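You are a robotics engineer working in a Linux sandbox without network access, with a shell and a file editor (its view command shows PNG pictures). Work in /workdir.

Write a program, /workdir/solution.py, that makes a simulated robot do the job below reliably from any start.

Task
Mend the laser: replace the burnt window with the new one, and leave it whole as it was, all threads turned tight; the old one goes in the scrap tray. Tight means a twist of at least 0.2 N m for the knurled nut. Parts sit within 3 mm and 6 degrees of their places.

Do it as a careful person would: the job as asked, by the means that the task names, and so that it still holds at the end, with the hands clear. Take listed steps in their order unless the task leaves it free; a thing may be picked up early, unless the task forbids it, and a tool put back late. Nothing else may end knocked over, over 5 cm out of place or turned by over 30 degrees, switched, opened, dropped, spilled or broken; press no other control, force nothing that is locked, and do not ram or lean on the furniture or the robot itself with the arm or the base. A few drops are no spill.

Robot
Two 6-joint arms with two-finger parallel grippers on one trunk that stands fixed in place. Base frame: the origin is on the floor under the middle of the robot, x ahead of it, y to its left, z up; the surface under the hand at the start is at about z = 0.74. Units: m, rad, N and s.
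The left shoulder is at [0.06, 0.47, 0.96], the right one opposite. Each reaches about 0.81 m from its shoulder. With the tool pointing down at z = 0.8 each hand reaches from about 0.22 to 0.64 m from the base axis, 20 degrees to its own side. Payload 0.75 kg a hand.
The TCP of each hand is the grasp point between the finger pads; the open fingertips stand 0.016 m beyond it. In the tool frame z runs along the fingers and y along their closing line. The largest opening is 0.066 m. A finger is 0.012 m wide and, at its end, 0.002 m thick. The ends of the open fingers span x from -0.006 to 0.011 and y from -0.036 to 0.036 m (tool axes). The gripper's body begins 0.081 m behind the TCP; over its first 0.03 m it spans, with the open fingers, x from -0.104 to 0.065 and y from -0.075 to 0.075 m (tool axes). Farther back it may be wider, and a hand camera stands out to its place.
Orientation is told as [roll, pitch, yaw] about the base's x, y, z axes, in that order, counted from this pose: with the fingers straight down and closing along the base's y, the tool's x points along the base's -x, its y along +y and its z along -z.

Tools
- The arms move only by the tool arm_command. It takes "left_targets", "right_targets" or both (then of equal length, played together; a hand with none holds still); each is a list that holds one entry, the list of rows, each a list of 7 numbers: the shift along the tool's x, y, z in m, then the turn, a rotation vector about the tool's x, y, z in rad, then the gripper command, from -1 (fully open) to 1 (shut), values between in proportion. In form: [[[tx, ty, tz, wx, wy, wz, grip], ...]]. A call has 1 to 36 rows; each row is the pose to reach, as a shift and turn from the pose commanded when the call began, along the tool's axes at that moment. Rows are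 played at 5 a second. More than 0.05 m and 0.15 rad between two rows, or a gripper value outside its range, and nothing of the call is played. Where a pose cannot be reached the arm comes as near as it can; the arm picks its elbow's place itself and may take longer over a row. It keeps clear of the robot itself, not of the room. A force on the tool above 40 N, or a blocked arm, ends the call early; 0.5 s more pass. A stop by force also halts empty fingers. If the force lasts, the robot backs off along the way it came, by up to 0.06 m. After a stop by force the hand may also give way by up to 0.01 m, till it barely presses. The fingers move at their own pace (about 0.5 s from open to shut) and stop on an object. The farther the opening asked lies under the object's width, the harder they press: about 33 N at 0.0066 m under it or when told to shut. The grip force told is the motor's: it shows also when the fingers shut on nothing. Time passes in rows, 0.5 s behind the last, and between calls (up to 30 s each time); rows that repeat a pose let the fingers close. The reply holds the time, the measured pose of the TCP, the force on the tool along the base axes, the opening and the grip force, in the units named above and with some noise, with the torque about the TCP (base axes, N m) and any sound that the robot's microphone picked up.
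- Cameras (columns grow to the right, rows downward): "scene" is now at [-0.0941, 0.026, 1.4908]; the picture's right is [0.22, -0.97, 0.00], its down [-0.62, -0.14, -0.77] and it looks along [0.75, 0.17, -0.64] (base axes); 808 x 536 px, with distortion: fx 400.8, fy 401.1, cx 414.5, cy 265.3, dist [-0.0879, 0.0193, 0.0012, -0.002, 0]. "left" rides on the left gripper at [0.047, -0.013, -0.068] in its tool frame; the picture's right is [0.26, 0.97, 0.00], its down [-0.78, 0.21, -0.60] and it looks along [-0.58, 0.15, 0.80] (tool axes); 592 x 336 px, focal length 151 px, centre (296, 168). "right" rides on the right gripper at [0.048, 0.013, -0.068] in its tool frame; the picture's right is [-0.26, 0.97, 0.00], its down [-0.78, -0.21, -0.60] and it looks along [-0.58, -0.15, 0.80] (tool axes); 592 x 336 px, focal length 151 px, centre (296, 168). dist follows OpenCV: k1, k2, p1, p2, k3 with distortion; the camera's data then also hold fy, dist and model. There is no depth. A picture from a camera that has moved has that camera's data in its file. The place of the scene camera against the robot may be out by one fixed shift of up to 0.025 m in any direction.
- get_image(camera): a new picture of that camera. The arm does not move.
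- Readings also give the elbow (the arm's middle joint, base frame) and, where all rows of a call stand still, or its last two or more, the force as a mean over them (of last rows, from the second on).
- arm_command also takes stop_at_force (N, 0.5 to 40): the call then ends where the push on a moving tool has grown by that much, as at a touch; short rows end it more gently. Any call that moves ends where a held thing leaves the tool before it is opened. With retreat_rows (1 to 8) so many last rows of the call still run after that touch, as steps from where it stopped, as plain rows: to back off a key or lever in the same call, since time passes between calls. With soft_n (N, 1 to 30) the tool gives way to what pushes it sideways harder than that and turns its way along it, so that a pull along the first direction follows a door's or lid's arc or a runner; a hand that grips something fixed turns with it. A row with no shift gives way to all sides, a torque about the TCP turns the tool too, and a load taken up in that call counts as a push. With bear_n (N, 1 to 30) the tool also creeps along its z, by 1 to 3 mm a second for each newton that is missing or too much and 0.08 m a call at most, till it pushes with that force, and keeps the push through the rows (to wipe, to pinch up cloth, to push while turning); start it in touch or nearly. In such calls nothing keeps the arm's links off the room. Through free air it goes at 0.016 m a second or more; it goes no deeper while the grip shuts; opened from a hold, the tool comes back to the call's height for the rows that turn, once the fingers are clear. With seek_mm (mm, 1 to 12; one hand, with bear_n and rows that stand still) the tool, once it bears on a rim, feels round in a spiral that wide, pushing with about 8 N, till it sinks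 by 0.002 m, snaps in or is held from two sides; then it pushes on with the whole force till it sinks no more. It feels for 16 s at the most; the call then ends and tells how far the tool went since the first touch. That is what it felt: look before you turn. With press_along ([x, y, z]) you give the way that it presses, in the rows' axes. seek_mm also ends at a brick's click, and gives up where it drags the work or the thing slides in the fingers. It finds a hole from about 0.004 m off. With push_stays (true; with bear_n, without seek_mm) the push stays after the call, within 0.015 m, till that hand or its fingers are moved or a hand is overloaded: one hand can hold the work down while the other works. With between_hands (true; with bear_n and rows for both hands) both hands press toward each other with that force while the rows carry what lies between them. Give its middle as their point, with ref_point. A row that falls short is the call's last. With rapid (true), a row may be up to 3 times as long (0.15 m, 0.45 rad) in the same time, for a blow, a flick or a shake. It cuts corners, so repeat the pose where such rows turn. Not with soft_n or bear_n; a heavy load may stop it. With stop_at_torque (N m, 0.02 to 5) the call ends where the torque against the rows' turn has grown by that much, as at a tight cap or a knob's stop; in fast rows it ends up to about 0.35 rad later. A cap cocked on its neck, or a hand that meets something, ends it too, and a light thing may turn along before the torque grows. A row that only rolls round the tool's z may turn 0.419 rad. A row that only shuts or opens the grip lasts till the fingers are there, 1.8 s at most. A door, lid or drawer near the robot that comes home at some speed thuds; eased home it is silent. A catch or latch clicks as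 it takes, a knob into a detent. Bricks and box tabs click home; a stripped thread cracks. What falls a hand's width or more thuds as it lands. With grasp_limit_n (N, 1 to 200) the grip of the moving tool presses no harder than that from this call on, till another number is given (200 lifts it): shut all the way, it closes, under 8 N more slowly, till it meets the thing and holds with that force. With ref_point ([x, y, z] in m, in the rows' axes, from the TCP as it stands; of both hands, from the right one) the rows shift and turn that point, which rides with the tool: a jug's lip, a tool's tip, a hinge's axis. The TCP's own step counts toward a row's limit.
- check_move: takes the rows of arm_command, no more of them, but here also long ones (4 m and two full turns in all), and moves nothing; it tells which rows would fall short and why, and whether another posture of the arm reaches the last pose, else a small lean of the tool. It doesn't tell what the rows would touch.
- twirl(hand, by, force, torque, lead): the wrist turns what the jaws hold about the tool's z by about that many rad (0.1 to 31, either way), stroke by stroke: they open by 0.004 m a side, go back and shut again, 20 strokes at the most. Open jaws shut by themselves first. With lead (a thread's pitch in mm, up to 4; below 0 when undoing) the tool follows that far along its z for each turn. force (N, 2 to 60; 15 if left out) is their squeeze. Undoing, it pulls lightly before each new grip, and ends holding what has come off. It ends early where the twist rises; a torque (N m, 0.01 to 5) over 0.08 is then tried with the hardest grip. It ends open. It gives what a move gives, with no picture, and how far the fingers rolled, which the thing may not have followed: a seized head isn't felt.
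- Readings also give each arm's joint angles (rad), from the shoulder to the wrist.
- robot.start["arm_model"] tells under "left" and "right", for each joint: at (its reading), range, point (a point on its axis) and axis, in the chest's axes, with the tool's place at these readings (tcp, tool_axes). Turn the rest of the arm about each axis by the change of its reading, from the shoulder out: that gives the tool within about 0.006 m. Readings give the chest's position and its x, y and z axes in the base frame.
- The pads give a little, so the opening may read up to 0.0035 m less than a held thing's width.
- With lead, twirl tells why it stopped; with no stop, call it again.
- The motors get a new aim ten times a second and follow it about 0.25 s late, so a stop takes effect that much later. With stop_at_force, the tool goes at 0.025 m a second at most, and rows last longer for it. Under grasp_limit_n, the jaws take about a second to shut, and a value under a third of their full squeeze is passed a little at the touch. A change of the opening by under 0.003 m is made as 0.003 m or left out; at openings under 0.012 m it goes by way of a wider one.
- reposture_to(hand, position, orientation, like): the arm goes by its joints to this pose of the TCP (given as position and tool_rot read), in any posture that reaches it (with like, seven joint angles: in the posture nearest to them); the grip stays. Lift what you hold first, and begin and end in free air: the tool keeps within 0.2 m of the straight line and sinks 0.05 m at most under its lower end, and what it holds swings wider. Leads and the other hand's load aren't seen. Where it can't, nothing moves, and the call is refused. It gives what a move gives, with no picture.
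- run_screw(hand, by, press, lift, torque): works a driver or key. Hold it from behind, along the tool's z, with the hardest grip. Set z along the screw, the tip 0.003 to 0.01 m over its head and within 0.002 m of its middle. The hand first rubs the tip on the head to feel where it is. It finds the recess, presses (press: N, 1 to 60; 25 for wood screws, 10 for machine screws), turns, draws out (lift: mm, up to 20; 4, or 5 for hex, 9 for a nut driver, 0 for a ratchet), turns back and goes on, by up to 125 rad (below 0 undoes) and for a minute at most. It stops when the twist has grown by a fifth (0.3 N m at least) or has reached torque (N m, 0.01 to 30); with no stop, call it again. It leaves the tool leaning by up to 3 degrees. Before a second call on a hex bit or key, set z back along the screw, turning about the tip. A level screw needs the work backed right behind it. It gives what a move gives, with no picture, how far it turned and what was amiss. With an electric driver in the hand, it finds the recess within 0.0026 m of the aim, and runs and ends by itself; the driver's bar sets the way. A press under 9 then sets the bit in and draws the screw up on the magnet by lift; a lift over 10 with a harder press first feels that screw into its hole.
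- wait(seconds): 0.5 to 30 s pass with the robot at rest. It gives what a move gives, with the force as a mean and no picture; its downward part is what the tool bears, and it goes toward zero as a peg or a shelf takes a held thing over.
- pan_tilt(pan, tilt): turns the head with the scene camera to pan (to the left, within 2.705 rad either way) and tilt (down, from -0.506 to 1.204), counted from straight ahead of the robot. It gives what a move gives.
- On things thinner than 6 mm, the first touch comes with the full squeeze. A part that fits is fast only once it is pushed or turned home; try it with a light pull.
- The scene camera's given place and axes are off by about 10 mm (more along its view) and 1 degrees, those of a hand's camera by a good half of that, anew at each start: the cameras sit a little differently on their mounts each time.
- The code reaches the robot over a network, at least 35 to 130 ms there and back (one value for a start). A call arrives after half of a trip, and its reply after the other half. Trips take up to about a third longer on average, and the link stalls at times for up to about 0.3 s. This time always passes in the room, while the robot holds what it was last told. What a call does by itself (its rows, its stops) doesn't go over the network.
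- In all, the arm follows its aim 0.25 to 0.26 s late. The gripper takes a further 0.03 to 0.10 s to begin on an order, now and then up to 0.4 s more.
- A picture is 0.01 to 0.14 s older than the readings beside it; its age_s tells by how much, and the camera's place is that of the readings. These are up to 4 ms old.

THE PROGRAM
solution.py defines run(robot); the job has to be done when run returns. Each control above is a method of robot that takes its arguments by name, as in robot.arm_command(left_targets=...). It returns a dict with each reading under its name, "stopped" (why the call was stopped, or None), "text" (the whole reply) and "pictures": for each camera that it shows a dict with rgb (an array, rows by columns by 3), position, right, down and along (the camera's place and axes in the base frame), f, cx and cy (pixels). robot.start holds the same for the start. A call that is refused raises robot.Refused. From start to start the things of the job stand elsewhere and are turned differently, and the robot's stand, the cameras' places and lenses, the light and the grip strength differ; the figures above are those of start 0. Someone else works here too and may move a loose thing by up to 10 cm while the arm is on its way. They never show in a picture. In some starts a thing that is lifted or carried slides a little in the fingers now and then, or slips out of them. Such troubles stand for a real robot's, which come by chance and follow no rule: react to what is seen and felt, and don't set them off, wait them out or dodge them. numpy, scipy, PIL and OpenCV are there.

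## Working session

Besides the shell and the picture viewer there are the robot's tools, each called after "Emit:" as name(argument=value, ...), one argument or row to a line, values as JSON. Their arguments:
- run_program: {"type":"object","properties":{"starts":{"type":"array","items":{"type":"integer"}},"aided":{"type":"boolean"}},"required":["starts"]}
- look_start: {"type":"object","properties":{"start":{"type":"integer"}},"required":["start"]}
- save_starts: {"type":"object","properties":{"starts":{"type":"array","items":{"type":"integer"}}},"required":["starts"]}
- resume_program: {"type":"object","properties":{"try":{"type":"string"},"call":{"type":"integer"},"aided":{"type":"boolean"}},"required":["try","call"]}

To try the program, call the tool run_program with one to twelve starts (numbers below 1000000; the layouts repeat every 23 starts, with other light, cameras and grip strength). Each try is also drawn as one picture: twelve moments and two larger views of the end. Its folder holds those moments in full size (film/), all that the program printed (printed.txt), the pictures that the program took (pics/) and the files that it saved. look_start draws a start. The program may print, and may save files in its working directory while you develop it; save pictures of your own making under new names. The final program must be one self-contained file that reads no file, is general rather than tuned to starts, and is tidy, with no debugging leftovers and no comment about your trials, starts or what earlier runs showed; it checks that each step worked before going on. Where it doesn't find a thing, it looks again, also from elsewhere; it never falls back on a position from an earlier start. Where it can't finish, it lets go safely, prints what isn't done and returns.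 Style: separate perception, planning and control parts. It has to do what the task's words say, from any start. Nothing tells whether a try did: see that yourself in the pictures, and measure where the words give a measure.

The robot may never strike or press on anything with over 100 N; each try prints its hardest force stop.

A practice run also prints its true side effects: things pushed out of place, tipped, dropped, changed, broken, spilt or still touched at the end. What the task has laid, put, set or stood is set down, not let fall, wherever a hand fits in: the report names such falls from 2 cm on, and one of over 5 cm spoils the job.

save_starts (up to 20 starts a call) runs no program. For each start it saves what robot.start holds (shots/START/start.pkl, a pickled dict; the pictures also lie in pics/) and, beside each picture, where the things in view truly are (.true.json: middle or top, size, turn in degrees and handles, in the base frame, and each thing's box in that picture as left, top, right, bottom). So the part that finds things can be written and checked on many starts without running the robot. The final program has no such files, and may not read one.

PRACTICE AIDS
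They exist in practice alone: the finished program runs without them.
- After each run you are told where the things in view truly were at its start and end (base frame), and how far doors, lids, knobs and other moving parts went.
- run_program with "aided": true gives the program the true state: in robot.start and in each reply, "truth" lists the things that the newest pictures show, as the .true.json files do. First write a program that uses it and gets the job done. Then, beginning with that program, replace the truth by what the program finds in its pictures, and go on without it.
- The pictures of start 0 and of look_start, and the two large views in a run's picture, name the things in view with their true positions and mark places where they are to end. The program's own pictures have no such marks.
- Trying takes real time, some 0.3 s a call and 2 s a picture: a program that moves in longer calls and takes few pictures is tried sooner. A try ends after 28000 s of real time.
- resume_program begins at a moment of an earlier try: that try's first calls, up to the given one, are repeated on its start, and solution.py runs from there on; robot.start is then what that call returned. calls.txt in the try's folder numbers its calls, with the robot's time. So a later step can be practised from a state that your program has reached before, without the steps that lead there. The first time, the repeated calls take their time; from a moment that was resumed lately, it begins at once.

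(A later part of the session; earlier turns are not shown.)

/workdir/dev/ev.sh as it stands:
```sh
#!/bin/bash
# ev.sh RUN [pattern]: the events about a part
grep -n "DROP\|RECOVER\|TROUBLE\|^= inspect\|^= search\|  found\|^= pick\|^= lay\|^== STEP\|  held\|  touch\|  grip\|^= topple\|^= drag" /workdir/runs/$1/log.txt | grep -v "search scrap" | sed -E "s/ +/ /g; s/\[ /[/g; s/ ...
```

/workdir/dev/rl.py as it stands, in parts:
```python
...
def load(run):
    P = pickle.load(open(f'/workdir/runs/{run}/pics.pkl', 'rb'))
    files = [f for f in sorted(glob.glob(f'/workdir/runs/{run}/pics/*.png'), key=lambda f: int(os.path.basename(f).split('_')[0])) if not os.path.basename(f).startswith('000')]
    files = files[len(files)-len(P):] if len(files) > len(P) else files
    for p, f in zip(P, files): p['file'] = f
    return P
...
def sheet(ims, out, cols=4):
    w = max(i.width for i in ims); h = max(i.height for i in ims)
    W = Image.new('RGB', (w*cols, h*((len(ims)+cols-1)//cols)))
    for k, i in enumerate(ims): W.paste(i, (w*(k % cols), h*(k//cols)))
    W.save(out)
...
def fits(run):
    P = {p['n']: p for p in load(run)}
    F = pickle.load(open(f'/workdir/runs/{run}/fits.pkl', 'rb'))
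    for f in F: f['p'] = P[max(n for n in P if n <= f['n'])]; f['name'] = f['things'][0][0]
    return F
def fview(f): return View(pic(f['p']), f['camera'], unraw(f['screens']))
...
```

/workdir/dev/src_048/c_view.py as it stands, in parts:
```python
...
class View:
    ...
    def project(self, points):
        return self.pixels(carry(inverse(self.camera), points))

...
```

View /tmp/a.png

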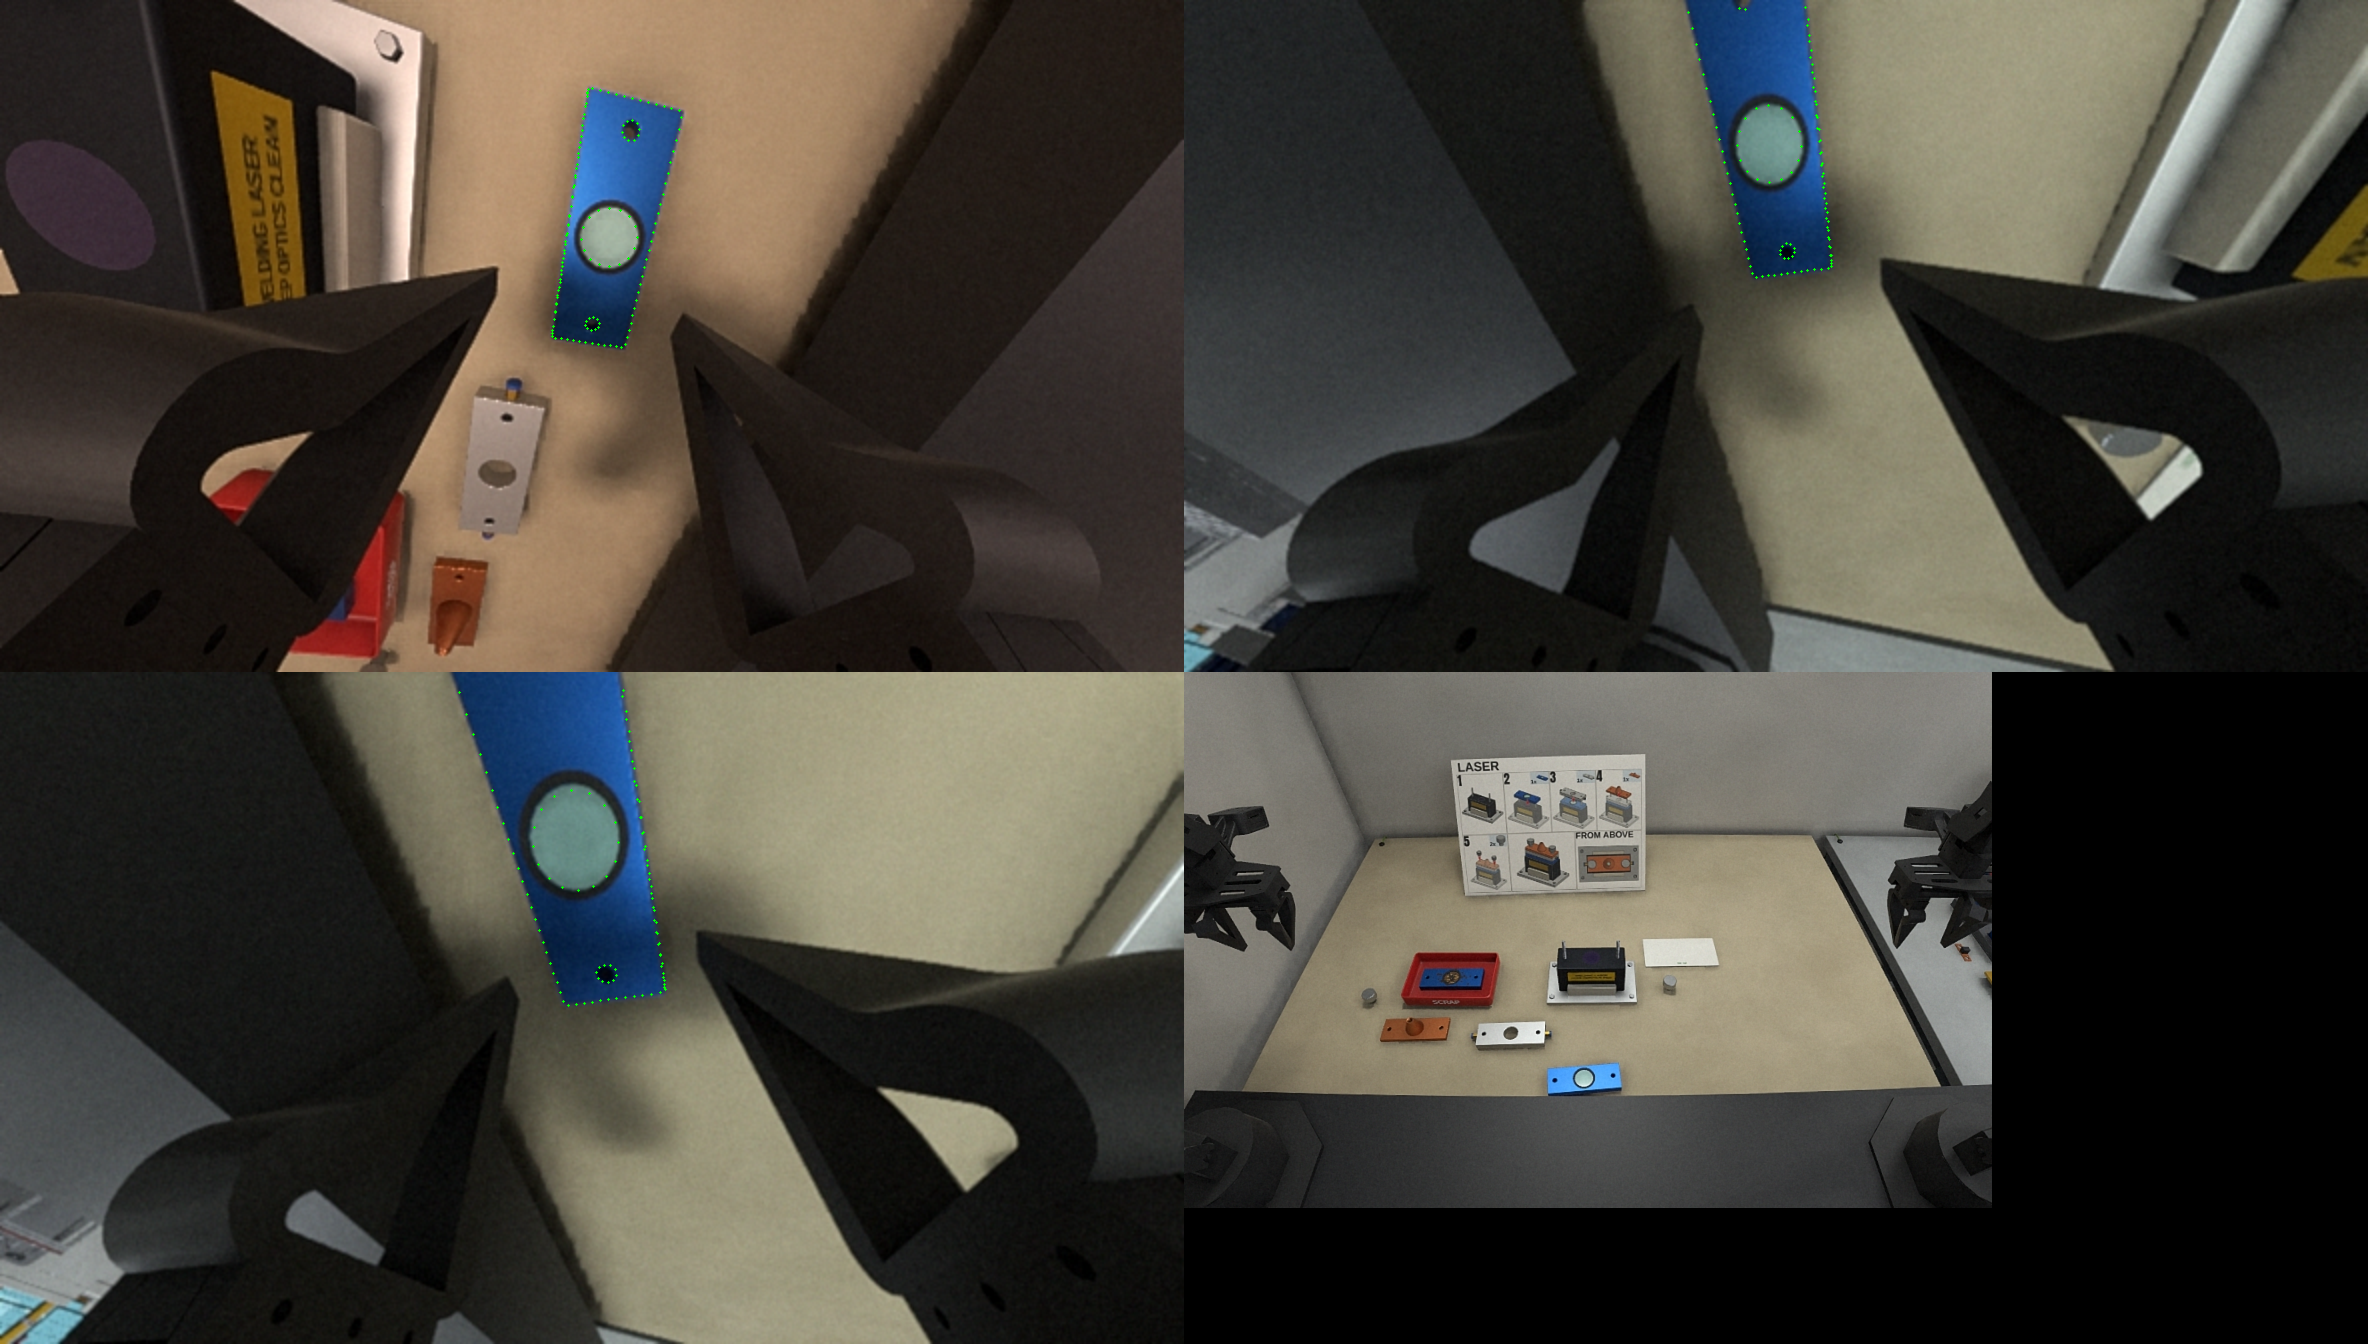

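```bash
cd /workdir; sed -i 's/f.= inspect {_P(g)} -> {_P(r)} {_tr(p)}./f"= inspect {_P(g)} -> {r[0]:.2f} {_P(r[1])} {_tr(p)}"/' dev/dbg2.py; grep -n "inspect" dev/dbg2.py; for s in 323 326 331 332 334 327; do echo "--- $s"; dev/ev.sh 048_start$s | sed -n '/DROP/,$p' | grep -v SHOWFAIL | head -24; done
```

```text
30:_wrap(Job, 'inspect', lambda s, r, n, p, g: f"= inspect {_P(g)} -> {r[0]:.2f} {_P(r[1])} {_tr(p)}")
--- 323
220:-- DROP left nut at [410.9 95.8 976.7]
223:!! TROUBLE in lay: dropped for practice
226:-- RECOVER state11_155
429:= search left nut [432.2 186.2 752.3] [75.2 58.5 58.8] [([444 181 753] 79 90) ([443 -38 868] -90 0)]
438: found [434.2 188.8 750.9] [75. 58.9 59.2] [([444 181 753] 79 90) ([443 -38 868] -90 0)]
444: found [432.7 186.2 751.5] [74.7 59.1 59.6] [([444 181 753] 79 90) ([443 -38 868] -90 0)]
448: grip 25.3 [0.1 0.2 0.7] 2
452: held [432.9 185.7 773.5] [74.6 58.9 59.3] in [-0.7 12.8 7.4] [([444 181 774] 77 90) ([443 -38 868] -90 0)]
453:= pick left done in 12
460: held [431.7 450.7 783.1] [69.3 69.2 69.4] in [-0.7 12.6 7.2] [([444 450 783] 88 91) ([443 -38 868] -90 0)]
465: touch -0.2 2
468:= lay left done in 10
562:= search left nut [433.9 449.2 753. ] [68.2 71. 70.9] [([446 450 753] 91 90) ([443 -38 868] -90 0)]
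569: found [434.8 448.9 753.4] [68.4 70.6 70.6] [([446 450 753] 91 90) ([443 -38 868] -90 0)]
574: found [433.8 451.8 752.9] [68.6 70.5 70.4] [([446 450 753] 91 90) ([443 -38 868] -90 0)]
581: grip 24.2 [0.3 -0.3 -0.1] 5
585: held [434.2 452.2 772.1] [68.7 70.4 70.3] in [16.2 -0. 18.4] [([446 453 772] 94 89) ([443 -38 868] -90 0)]
586:= pick left done in 14
589:!! TROUBLE in lay: it slipped out of the fingers
592:-- RECOVER state11_235
1130:= search left nut [467.9 27.9 762.3] [69.2 69.6 69.4] [([528 466 753] -94 90) ([443 -38 868] -90 0)]
1134:-- RECOVER state11_368
1597:= search left nut [467.5 33.2 762.1] [69.1 69.1 69.4] [([528 466 753] -94 90) ([443 -38 868] -90 0)]
1601:-- RECOVER state11_481
--- 326
227:-- DROP left nut at [401.9 375.4 919.1]
230:!! TROUBLE in lay: dropped for practice
233:-- RECOVER state11_162
337:= search left nut [500.7 346.9 764.6] [-179.7 -0. -1.4] [([499 347 757] 94 180) ([443 -38 868] -90 0)]
341:-- RECOVER state11_182
446:= search left nut [501.1 347.5 764.3] [-179.8 -0. -1.4] [([499 347 757] 94 180) ([443 -38 868] -90 0)]
450:-- RECOVER state11_203
555:= search left nut [500.9 347.1 764.5] [-179.6 -0. -1.3] [([499 347 757] 94 180) ([443 -38 868] -90 0)]
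559:-- RECOVER state11_224
664:= search left nut [501.2 347.1 764.4] [-179.8 0. -1.5] [([499 347 757] 94 180) ([443 -38 868] -90 0)]
668:-- RECOVER state11_245
773:= search left nut [501. 347.4 764.5] [-179.8 -0. -1.5] [([499 347 757] 94 180) ([443 -38 868] -90 0)]
--- 331
198:-- DROP left nut at [377.1 141.1 828.1]
201:!! TROUBLE in lay: dropped for practice
204:-- RECOVER state11_148
377:= search left nut [381. 140.3 738.2] [0.1 -0.4 -0. ] [([382 138 753] -78 0) ([443 -38 868] -90 0)]
380:== STEP take off the right nut t=334 real=515
481: held [443. -37.1 898.3] [-0.1 0. 46.5] in [0.5 0. 26.5] [([382 138 753] -78 0) ([443 -38 912] 57 1)]
492:-- DROP right nut at [383.4 -118.6 915.4]
495:!! TROUBLE in lay: dropped for practice
498:-- RECOVER state10_260
682:= search right nut [341.3 -121.8 753.9] [21. -116.3 -116. ] [([382 138 753] -78 0) ([352 -105 766] 110 90)]
691:= search new window [339.4 -80.1 740. ] [0. 0. 11.8] [([340 -82 746] -78 0) ([443 10 826] -90 0)]
694:-- RECOVER state10_289
877:= search right nut [333.2 -94.8 746.9] [63.4 15.8 25.1] [([382 138 753] -78 0) ([352 -105 766] 110 90)]
886:= search new window [339.5 -80.2 740. ] [0. 0. 11.9] [([340 -82 746] -78 0) ([443 10 826] -90 0)]
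889:-- RECOVER state10_317
1416:= search right nut [346.9 -97.8 747.3] [64.2 15.1 23.7] [([382 138 753] -78 0) ([352 -105 766] 110 90)]
1422:= search new window [339.7 -80.1 740. ] [0. 0. 12.] [([340 -82 746] -78 0) ([443 10 826] -90 0)]
1425:-- RECOVER state10_422
1608:= search right nut [341.8 -121.8 754. ] [20.9 -116.4 -116. ] [([382 138 753] -78 0) ([352 -105 766] 110 90)]
1617:= search new window [339.4 -80.1 740. ] [0. 0. 11.8] [([340 -82 746] -78 0) ([443 10 826] -90 0)]
1620:-- RECOVER state10_450
1803:= search right nut [331.5 -104.3 746.8] [63.9 13.9 22.1] [([382 138 753] -78 0) ([352 -105 766] 110 90)]
1812:= search new window [339.5 -80.1 740. ] [0. 0. 11.8] [([340 -82 746] -78 0) ([443 10 826] -90 0)]
--- 332
226:-- DROP left nut at [410.5 97.3 962.1]
229:!! TROUBLE in lay: dropped for practice
232:-- RECOVER state11_161
712:!! TROUBLE in search: the left nut is nowhere to be seen
715:-- RECOVER state11_275
1305:!! TROUBLE in search: the left nut is nowhere to be seen
1308:-- RECOVER state11_407
1794:!! TROUBLE in search: the left nut is nowhere to be seen
1797:-- RECOVER state11_532
2291:!! TROUBLE in search: the left nut is nowhere to be seen
2294:-- RECOVER state11_656
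2881:!! TROUBLE in search: the left nut is nowhere to be seen
--- 334
229:-- DROP left nut at [433.1 69.1 955.8]
232:!! TROUBLE in lay: dropped for practice
235:-- RECOVER state11_164
578:= search left nut [176.8 127.2 752.1] [44.3 98.9 98.6] [([185 139 753] -52 90) ([443 -38 868] -90 0)]
582:-- RECOVER state11_223
762:= search left nut [175.9 127.6 752.3] [45.9 97.5 97. ] [([185 139 753] -52 90) ([443 -38 868] -90 0)]
766:-- RECOVER state11_248
948:= search left nut [176.1 127.7 752.1] [46.5 97. 96.5] [([185 139 753] -52 90) ([443 -38 868] -90 0)]
952:-- RECOVER state11_275
1133:= search left nut [175.6 128.4 752.4] [47.4 96.1 95.6] [([185 139 753] -52 90) ([443 -38 868] -90 0)]
1137:-- RECOVER state11_301
1319:= search left nut [176.5 127.4 752. ] [45.6 97.7 97.4] [([185 139 753] -52 90) ([443 -38 868] -90 0)]
--- 327
233:-- DROP left nut at [460.5 175.1 917.5]
236:!! TROUBLE in lay: dropped for practice
239:-- RECOVER state11_166
1511:= search left nut [466. 283.3 753. ] [84. 38.2 38.2] [([480 274 753] -132 90) ([493 62 868] -90 0)]
1524: found [468.3 282. 750.6] [84.5 36.5 36.5] [([480 274 753] -132 90) ([493 62 868] -90 0)]
1531: found [465.8 281.2 750.1] [84.4 36.9 36.9] [([480 274 753] -132 90) ([493 62 868] -90 0)]
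1537: grip 24.2 [-0.7 0.5 -0.5] 4
1542: held [464.3 281.8 764.5] [85.2 37.9 36.7] in [17.8 -0.3 17.9] [([479 275 768] -132 90) ([493 62 868] -90 0)]
1543:= pick left done in 14
1544:-- DROP left nut at [468.9 278.9 787.8]
1547:!! TROUBLE in lay: dropped for practice
1550:-- RECOVER state11_418
2482:!! TROUBLE in search: the left nut is nowhere to be seen
2485:-- RECOVER state11_602
3421:!! TROUBLE in search: the left nut is nowhere to be seen
3424:-- RECOVER state11_789
4461:= search left nut [473.4 288.1 751.9] [84.6 36.8 36.8] [([485 279 753] -132 90) ([493 62 868] -90 0)]
4472: found [473.1 283. 750.9] [84.2 38.2 38.1] [([485 279 753] -132 90) ([493 62 868] -90 0)]
4478: found [471.2 282.4 751.4] [84. 38.5 38.5] [([485 279 753] -132 90) ([493 62 868] -90 0)]
4490: grip 24.2 [-0.5 -0.3 -0.2] 10
4494: held [470.9 284.3 764.4] [84.3 38.9 38.3] in [-19.5 -0.1 13.1] [([485 282 766] -131 91) ([493 62 868] -90 0)]
4495:= pick left done in 19
4504: held [301.1 167.9 777.5] [64.5 -0.2 0. ] in [-19.8 -0.2 13.5] [([304 161 781] -174 63) ([493 62 868] -90 0)]
4509: touch 0.9 2
```

```bash
cd /workdir; cat dev/src/d_survey.py
```

```text
# ======================================================================
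# Perception: finding things by their colour, and the cameras on the hands
# ======================================================================

class Overview:
    """A view laid out on a level grid, its colours taken relative to the table's."""

    STEP = 3 * MM
    CORNER = np.array([0.15, -0.6])
    CELLS = np.stack(np.meshgrid(np.arange(190), np.arange(420), indexing="ij"), -1) * STEP + CORNER
    # Beyond these cells are the leaflet, with its pictures of the parts, and the next table.
    WORKPLACE = (CELLS[..., 0] < 0.62) & (abs(CELLS[..., 1]) < 0.54)
    RIM = 11 * MM

    def __init__(self, view):
        self.view = view
        self.logs = np.log(cv2.GaussianBlur(view.rgb.astype(np.float32), (0, 0), 0.6) + 8)
        self.table = np.zeros(3, np.float32)
        colours, seen = self.layer(0)
        lit = seen & (abs(self.CELLS - (0.42, 0)) < (0.2, 0.5)).all(axis=2) & (colours[..., 2] > np.log(45))
        if lit.any():
            self.table = np.median(colours[lit], axis=0)

    def sample(self, points):
        """Redness, blueness and brightness at rows of points, and which are in sight."""
        at = self.view.project(points).astype(np.float32)
        r, g, b = cv2.split(cv2.remap(self.logs, at[..., 0], at[..., 1], cv2.INTER_LINEAR))
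        seen = self.view.shows(points.reshape(-1, 3)).reshape(r.shape)
        return np.dstack([r - g, b - g, (r + g + b) / 3]) - self.table, seen

    def layer(self, height):
        return self.sample(np.dstack([self.CELLS, np.full(self.CELLS.shape[:2], TABLE_Z + height)]))

    def bare_table(self):
        """Which cells show nothing but the table."""
        colours, seen = self.layer(0)
        return seen & bare(cv2.blur(colours, (3, 3)))

    def patch(self, T, half, height):
        """The colours seen on a level patch of a thing."""
        points = grid(np.linspace(-half[0], half[0], 9), np.linspace(-half[1], half[1], 15), [height])
        colours, seen = self.sample(carry(T, points)[None])
        return colours[seen]

    def shows(self, kind, T):
        """Whether the colour of that kind shows at a pose."""
        colours = self.patch(T, np.array(kind.half) * 0.7, kind.level)
        return len(colours) > 10 and kind.colour(colours).mean() > 0.4

    def is_clear(self, T):
        """Whether a window shows the green of clear glass, not soot."""
        colours = self.patch(T, (6 * MM, 6 * MM), WINDOW.height)
        return len(colours) > 10 and glassy(colours).mean() > 0.5

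    def search(self, kind, height=0.0, count=4, least=0.4):
        """The poses at which a patch of that kind's colour and outline stands out, the best first."""
        colours, seen = self.layer(height + kind.level)
        match, seen = (kind.colour(colours) * seen).astype(np.float32), seen.astype(np.float32)
        spill = min(kind.level, kind.height - kind.level)
        reach = int(np.hypot(*np.add(kind.half, spill + self.RIM)) / self.STEP)
        around = np.stack(np.mgrid[-reach:reach + 1, -reach:reach + 1], -1) * self.STEP
        yaws = [0.0] if kind is NUT else np.arange(-90, 90, 5) * DEG
        merits = []
        for yaw in yaws:
            local = around @ turn(UP * yaw)[:2, :2]
            beyond = np.linalg.norm(local, axis=2) - NUT_RADIUS if kind is NUT else (abs(local) - kind.half).max(axis=2)
            inner = ramp(beyond, self.STEP / 2, -self.STEP / 2)
            rim = ramp(beyond, 0, 2 * spill) * (beyond < spill + self.RIM)
            means = []
            for mask, share in ((inner, 0.6), (rim, 0.5)):
                mask = (mask / mask.sum()).astype(np.float32)
                means.append(cv2.filter2D(match, -1, mask) / np.maximum(cv2.filter2D(seen, -1, mask), share))
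            merits.append(means[0] - 1.5 * means[1])
        merit, best_yaw = np.max(merits, axis=0) * self.WORKPLACE, np.argmax(merits, axis=0)
        found = []
        while len(found) < count and merit.max() > least:
            cell = np.unravel_index(merit.argmax(), merit.shape)
            found.append(level_pose((*self.CELLS[cell], TABLE_Z + height), yaws[best_yaw[cell]]))
            merit[np.linalg.norm(self.CELLS - self.CELLS[cell], axis=2) < kind.half[1] + self.RIM] = 0
        return found

    def centred(self, kind, guess):
        """A level guess, moved to the middle of the patch of colour around it and turned along that."""
        colours, seen = self.layer(guess[2, 3] - TABLE_Z + 18 * MM)
        cells = self.CELLS[seen & (kind.colour(colours) > 0.5)]
        for _ in range(4):
            near = cells[(abs((cells - guess[:2, 3]) @ guess[:2, :2]) < np.add(kind.half, 0.018)).all(axis=1)]
            if len(near) < 10:
                break
            across = np.linalg.eigh(np.cov(near.T))[1][:, 0]
            guess = level_pose((*near.mean(axis=0), guess[2, 3]), np.arctan2(across[1], across[0]))
        return guess


def fit_thing(view, shape, T, doubt, tries=4, least=0.55):
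    """The pose of a thing that is expected at T, or None if it does not show there."""
    fit = Fit(view, [(shape, T)], T, doubt, tries)
    return fit.motion @ T if fit.score > least and fit.count >= 20 else None


def fit_loose(view, kind, T, doubt, tries, marks=20):
    """How well a loose part shows near T with at least so many marks, and its pose; the axes of doubt are level ones."""
    shape = FALLEN_NUT if kind is NUT and not upright(T) else kind.shape
    fit = Fit(view, [(shape, T)], level_pose(carry(T, UP * kind.level), yaw_of(T)), doubt, tries)
    return fit.score * (fit.count >= marks), fit.motion @ T


def follow(view, part, distance, angle):
    """Brings the pose of a loose part up to date; tells whether it showed near the old one."""
    kind, tipping = part.kind, 0.01 if part.kind in (NUT, TRAY) else 0.04
    # In a flat line of sight, an error of the camera's pitch shows as one of height.
    height = max(3 * MM, distance * np.linalg.norm(unit(view.camera[:3, 3] - part.pose[:3, 3])[:2]))
    score, seen = fit_loose(view, kind, part.pose, [tipping, tipping, angle, distance, distance, height], 8)
    # A nut may mirror the table, so its outline alone will do if that fits well.
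    coloured = kind is TRAY or kind is NUT and score > 0.62 or Overview(view).shows(kind, seen)
    if score < (0.4 if kind is NUT else 0.52) or not coloured:
        return False
    part.pose = seen
    return True


def attitudes(kind):
    """The ways in which a part may have come to rest."""
    if kind is NUT:
        lying = [level_pose((0, 0, 0), yaw) @ resting(NUT, (tilt, 0, 0))
                 for tilt, yaw in grid((PROPPED, np.pi / 2), np.arange(0, 360, 30) * DEG)]
        return [resting(NUT, (0, 0, 0)), resting(NUT, (np.pi, 0, 0))] + lying
    rolls = (0.35, 0.75, 1.2, np.pi / 2) + (2.08,) * (kind is NOZZLE)
    spins = [(0, roll, 0) for roll in rolls] + [(pitch, 0, 0) for pitch in (0.2, 0.55)]
    return [resting(kind, (0, 0, 0))] + [resting(kind, way * np.array(spin)) for spin in spins for way in (1, -1)]


def fit_fallen(view, part, guess, laser):
    """The likeliest poses of a part that has come to rest anyhow near a level guess, each after its score."""
    overview, kind = Overview(view), part.kind
    near = [T for T in overview.search(kind, guess[2, 3] - TABLE_Z) if apart(T, guess) < 0.045]
    guess = min(near, key=lambda T: apart(T, guess), default=guess)

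    def over(half, T):
        return (abs(carry(inverse(laser) @ T, UP * kind.level)[:2]) < half).all()
    if kind is NUT:
        guess = shifted(guess, UP * max(TABLE_Z + BASE_TOP - guess[2, 3], 0) * over(BASE_HALF, guess))
        fits = [fit_loose(view, kind, guess @ A, [0.03, 0.03, 0.15, 4 * MM, 4 * MM, 3 * MM], 4, 40) for A in attitudes(kind)]
    else:
        middle, doubt = overview.centred(kind, guess), [0.09, 0.15, 0.08, 7 * MM, 10 * MM, 6 * MM]
        fits = [fit_loose(view, kind, (guess if near and not on_edge(A) else middle) @ A, doubt, 6, 50) for A in attitudes(kind)]

    def likely(score, T):
        foot = np.r_[carry(T, UP * kind.level)[:2], lowest(kind, T) + 4 * MM]
        if score < 0.5 or not on_edge(T) and clearance([(BODY[:3], laser)], foot[None]) < 0:
            return False
        if kind is NUT:
            return foot[2] < TABLE_Z + 0.04 or over((PLATE_X, PLATE_Y), T)
        return overview.shows(kind, T) and (not part.clean or on_edge(T) or overview.is_clear(T))
    return sorted((fit for fit in fits if likely(*fit)), key=lambda fit: -fit[0])[:5]


def agreement(views, T):
    """How well a nut at about T shows in all of several views, each of which may be a little off."""
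    pivot, doubt = level_pose(carry(T, UP * NUT.level)), [0.02, 0.02, 0.05, 4 * MM, 4 * MM, 2 * MM]
    fits = [Fit(view, [(FALLEN_NUT, T)], pivot, doubt) for view in views]
    # The few marks of an upright nut also fit one that stands on its head, so that one gets a start.
    return np.mean([fit.score if fit.count >= 30 else 0.45 for fit in fits]) + 0.08 * (tilt_of(T) > 2.5)


def suspects(view, part, others, heights, last):
    """Level poses at which a view shows what may be a part, and whether it plainly lies so.

    others are the things known to be elsewhere. The part is looked for at each
    of the heights; good likenesses near its last known place come first. Faint
    patches count too, for a plate on its edge shows little.
    """
    view.screens += swollen(others, 4 * MM)
    overview, kind, found = Overview(view), part.kind, []
    for height in heights:
        for guess in overview.search(kind, height, least=0.4 if kind in (NUT, TRAY) else 0.22):
            score, T = fit_loose(view, kind, guess, [0.03, 0.04, 0.08, 6 * MM, 6 * MM, 3 * MM], 6)
            plain = kind is not NUT and score > (0.4 if kind is TRAY else 0.58) and tilt_of(T) < 0.14 and not height
            plain = plain and (kind is not WINDOW or overview.is_clear(T) == part.clean)
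            guess = level_pose((*T[:2, 3], TABLE_Z), yaw_of(T)) if plain else guess
            found.append((apart(guess, last) - 0.3 * score - plain, guess, plain))
    return [suspect[1:] for suspect in sorted(found, key=lambda suspect: suspect[0])]


def unchanged(view, earlier, part, T, share=0.7):
    """Whether that share of a part's place at T is in sight, and looks as in an earlier view, if there is one."""
    points = carry(T, part.underside + UP * part.kind.level)
    x, y = np.round(view.project(points[view.shows(points)])).astype(int).T
    if earlier is None or len(x) < share * len(points):
        return False
    return (abs(view.tone[y, x] - earlier.tone[y, x]).max(axis=1) > 0.08).mean() < 0.1


class Scout:
    """The scene camera, set right by the laser."""

    def __init__(self, robot):
        self.robot, self.error = robot, np.eye(4)

    def view(self):
        picture = self.robot.get_image(camera="scene")["pictures"]["scene"]
        return View(picture, self.error @ camera_pose(picture), [PLATFORM])

    def find_laser(self, things, seat):
        """The pose of the whole laser, given in its own frame with the seat of its nozzle."""
        for pan in (0.0, 0.3, -0.3):
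            self.robot.pan_tilt(pan=pan, tilt=0.82)
            view = self.view()
            for guess in Overview(view).search(NOZZLE, seat[2, 3]):
                guess = guess @ inverse(seat)
                fit = Fit(view, [(shape, guess @ T) for shape, T in things], guess,
                          [0.01, 0.01, 0.06, 10 * MM, 7 * MM, 10 * MM], 6)
                if fit.score > 0.58:
                    seen = fit.motion @ guess
                    laser = level_pose((*seen[:2, 3], TABLE_Z), yaw_of(seen))
                    self.error = laser @ inverse(seen) @ self.error
                    return laser
        raise Trouble("the laser is not in sight")


class Eye:
    """The camera on a hand. Its fingers tell how it is mounted, the laser where the hand truly is."""

    def __init__(self, robot, arm):
        self.robot, self.arm, self.mount = robot, arm, None

    def _picture(self):
        return self.robot.get_image(camera=self.arm.side)["pictures"][self.arm.side]

    def calibrate(self):
        picture = self._picture()
        view = View(picture, inverse(self.arm.reading) @ camera_pose(picture))
        fit = FingerFit(view, self.arm.opening, [0.006] * 3 + [4 * MM, 4 * MM, 10 * MM])
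        if fit.score > 0.75:
            self.mount = inverse(fit.motion) @ view.camera
        return self.mount is not None

    def view(self):
        tool = self.arm.tool
        return View(self._picture(), tool @ self.mount, [(finger_shape(max(self.arm.opening, 0)), tool), PLATFORM])

    def sight(self, view, things, angle, distance, tries=3):
        """Corrects the arm's pose by things whose places are known; tells whether they showed."""
        tool = self.arm.tool
        fit = Fit(view, things, pose(tool[:3, 3]), [angle] * 3 + [distance] * 3, tries)
        if fit.score < 0.55 or fit.count < 15:
            return False
        self.arm.believe(inverse(fit.motion) @ tool)
        view.correct(inverse(fit.motion))
        return True
```

```bash
cd /workdir; cat > /tmp/v.py <<'EOF'
exec(open('/workdir/dev/rl.py').read())
ims=[]
for run,n0,c in (('048_start332',161,(0.394,0.187,0.752)),('048_start323',235,(0.528,0.466,0.753)),('048_start331',260,(0.352,-0.105,0.766)),('048_start327',418,(0.485,0.279,0.753))):
    P=load(run); F=fits(run)
    seen=set(); k=0
    for f in F:
        if f['n']>n0 and f['n'] not in seen and (k==0 or f['p']['cam']!='scene') and k<4:
            seen.add(f['n']); v=fview(f); x,y=v.project(np.array([c]))[0]
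            if 0<x<v.rgb.shape[1] and 0<y<v.rgb.shape[0]:
                im=Image.fromarray(v.rgb).crop((int(x-40),int(y-40),int(x+40),int(y+40))).resize((320,320),Image.BICUBIC); ImageDraw.Draw(im).text((3,3),f"{run} {f['n']} {f['p']['cam']}",fill=(255,255,0)); ims.append(im); k+=1
    while len(ims)%4: ims.append(Image.new('RGB',(320,320)))
sheet(ims,'/tmp/a.png',4)
EOF
python3 /tmp/v.py; sed -n 232,712p runs/048_start332/log.txt | grep -v "^#.*arm " | cut -c1-60 | awk '{printf "%s | ", $0} /image/ {printf "\n"}' | sed -E 's/ +/ /g; s/\[[^]]*\]?//g' | cut -c1-330 | head -40
```

```text
-- RECOVER state11_161 | #165 image left | 
 fit 0.82 658   | sight True twist  offset  | fit 0.22 101   | seated False | #173 image scene | 
 fit 0.62 150   | = search scrap tray   
 fit 0.60 24   | fit 0.00 0 | fit 0.49 109   | fit 0.54 108   | fit 0.48 111   | fit 0.51 111   | fit 0.55 112   | fit 0.51 112   | fit 0.83 93   | fit 0.47 111   | fit 0.51 111   | fit 0.50 112   | #178 image left | 
 fit 0.85 210   | sight True twist  offset  | fit 0.51 53   | #183 image left | 
 fit 0.80 220   | sight True twist  offset  | fit 0.40 64   | fit 0.34 67   | fit 0.40 72   | fit 0.46 101   | fit 0.40 100   | fit 0.30 100   | fit 0.36 101   | fit 0.08 96   | #187 image left | 
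 fit 0.83 251   | sight True twist  offset  | fit 0.37 101   | fit 0.36 98   | fit 0.33 66   | fit 0.21 75   | fit 0.54 70   | fit 0.61 72   | fit 0.56 72   | fit 0.32 59   | fit 0.36 61   | fit 0.33 50   | fit 0.34 58   | fit 0.31 66   | fit 0.31 65   | fit 0.39 58   | fit 0.45 94   | fit 0.40 84   | fit 0.31 93   | fit 0.24 82
 fit 0.80 202   | sight True twist  offset  | fit 0.40 77   | fit 0.29 84   | fit 0.28 70   | fit 0.26 73   | fit 0.36 61   | fit 0.34 70   | fit 0.35 59   | fit 0.31 56   | fit 0.29 69   | fit 0.38 60   | fit 0.27 61   | fit 0.34 63   | fit 0.24 71   | fit 0.28 72   | fit 0.35 67   | fit 0.31 86   | fit 0.30 94   | fit 0.37 93 
 fit 0.73 482   | sight True twist  offset  | fit 0.37 100   | fit 0.30 97   | fit 0.35 74   | fit 0.33 72   | fit 0.36 71   | fit 0.38 68   | fit 0.29 61   | fit 0.32 66   | fit 0.39 68   | fit 0.36 68   | fit 0.34 73   | fit 0.33 74   | fit 0.28 74   | fit 0.34 76   | fit 0.42 95   | fit 0.26 94   | fit 0.33 74   | fit 0.46 75
 fit 0.00 0 | sight False twist  offset  | fit 0.39 100   | fit 0.32 89   | fit 0.34 55   | fit 0.40 50   | fit 0.36 51   | fit 0.34 70   | fit 0.25 68   | fit 0.27 74   | fit 0.40 76   | fit 0.24 74   | fit 0.31 75   | fit 0.31 72   | fit 0.29 70   | fit 0.45 71   | fit 0.41 53   | fit 0.34 50   | fit 0.27 60   | fit 0.28 76   
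 fit 0.68 131   | sight True twist  offset  | fit 0.34 100   | fit 0.24 98   | fit 0.27 47   | fit 0.40 46   | fit 0.29 72   | fit 0.30 75   | fit 0.23 74   | fit 0.25 61   | fit 0.29 74   | fit 0.30 58   | fit 0.26 70   | fit 0.28 68   | fit 0.26 66   | fit 0.51 68   | fit 0.26 57   | fit 0.29 69   | fit 0.30 48   | fit 0.24 95
 fit 0.81 101   | sight True twist  offset  | fit 0.38 101   | fit 0.35 98   | fit 0.35 73   | fit 0.31 69   | fit 0.23 77   | fit 0.30 74   | fit 0.38 74   | fit 0.31 72   | fit 0.27 70   | fit 0.37 68   | fit 0.31 67   | fit 0.28 67   | fit 0.51 70   | fit 0.55 70   | fit 0.40 94   | fit 0.30 94   | fit 0.24 51   | fit 0.25 94
 fit 0.00 0 | sight False twist  offset  | #235 image right | 
 fit 0.90 180   | sight True twist  offset  | fit 0.31 108   | fit 0.44 93   | fit 0.38 94   | fit 0.38 86   | fit 0.32 26   | fit 0.40 58   | fit 0.38 100   | fit 0.52 62   | fit 0.23 43   | fit 0.39 54   | fit 0.34 100   | fit 0.43 58   | #239 image right | 
 fit 0.82 191   | sight True twist  offset  | fit 0.34 84   | fit 0.34 98   | fit 0.35 62   | fit 0.35 58   | fit 0.54 72   | fit 0.59 72   | fit 0.53 72   | fit 0.28 66   | fit 0.36 71   | fit 0.35 72   | fit 0.34 66   | fit 0.38 66   | fit 0.39 58   | fit 0.34 58   | fit 0.48 75   | fit 0.50 64   | fit 0.36 79   | fit 0.28 94 
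 fit 0.76 200   | sight True twist  offset  | fit 0.41 87   | fit 0.35 77   | fit 0.31 71   | fit 0.32 65   | fit 0.37 62   | fit 0.35 66   | fit 0.38 68   | fit 0.33 71   | fit 0.33 66   | fit 0.27 72   | fit 0.29 70   | fit 0.32 71   | fit 0.34 64   | fit 0.39 60   | fit 0.41 72   | fit 0.29 49   | fit 0.31 86   | fit 0.43 73 
 fit 0.78 550   | sight True twist  offset  | fit 0.32 101   | fit 0.30 93   | fit 0.42 63   | fit 0.33 60   | fit 0.35 63   | fit 0.34 68   | fit 0.27 70   | fit 0.31 74   | fit 0.39 87   | fit 0.23 93   | fit 0.25 84   | fit 0.31 75   | fit 0.39 70   | fit 0.35 68   | fit 0.47 71   | fit 0.30 71   | fit 0.39 69   | fit 0.39 75
 fit 0.33 106   | fit 0.44 58   | fit 0.25 100   | fit 0.23 100   | fit 0.43 55   | #270 image left | 
#274 image right | 
!! TROUBLE in search: the left nut is nowhere to be seen | 
```

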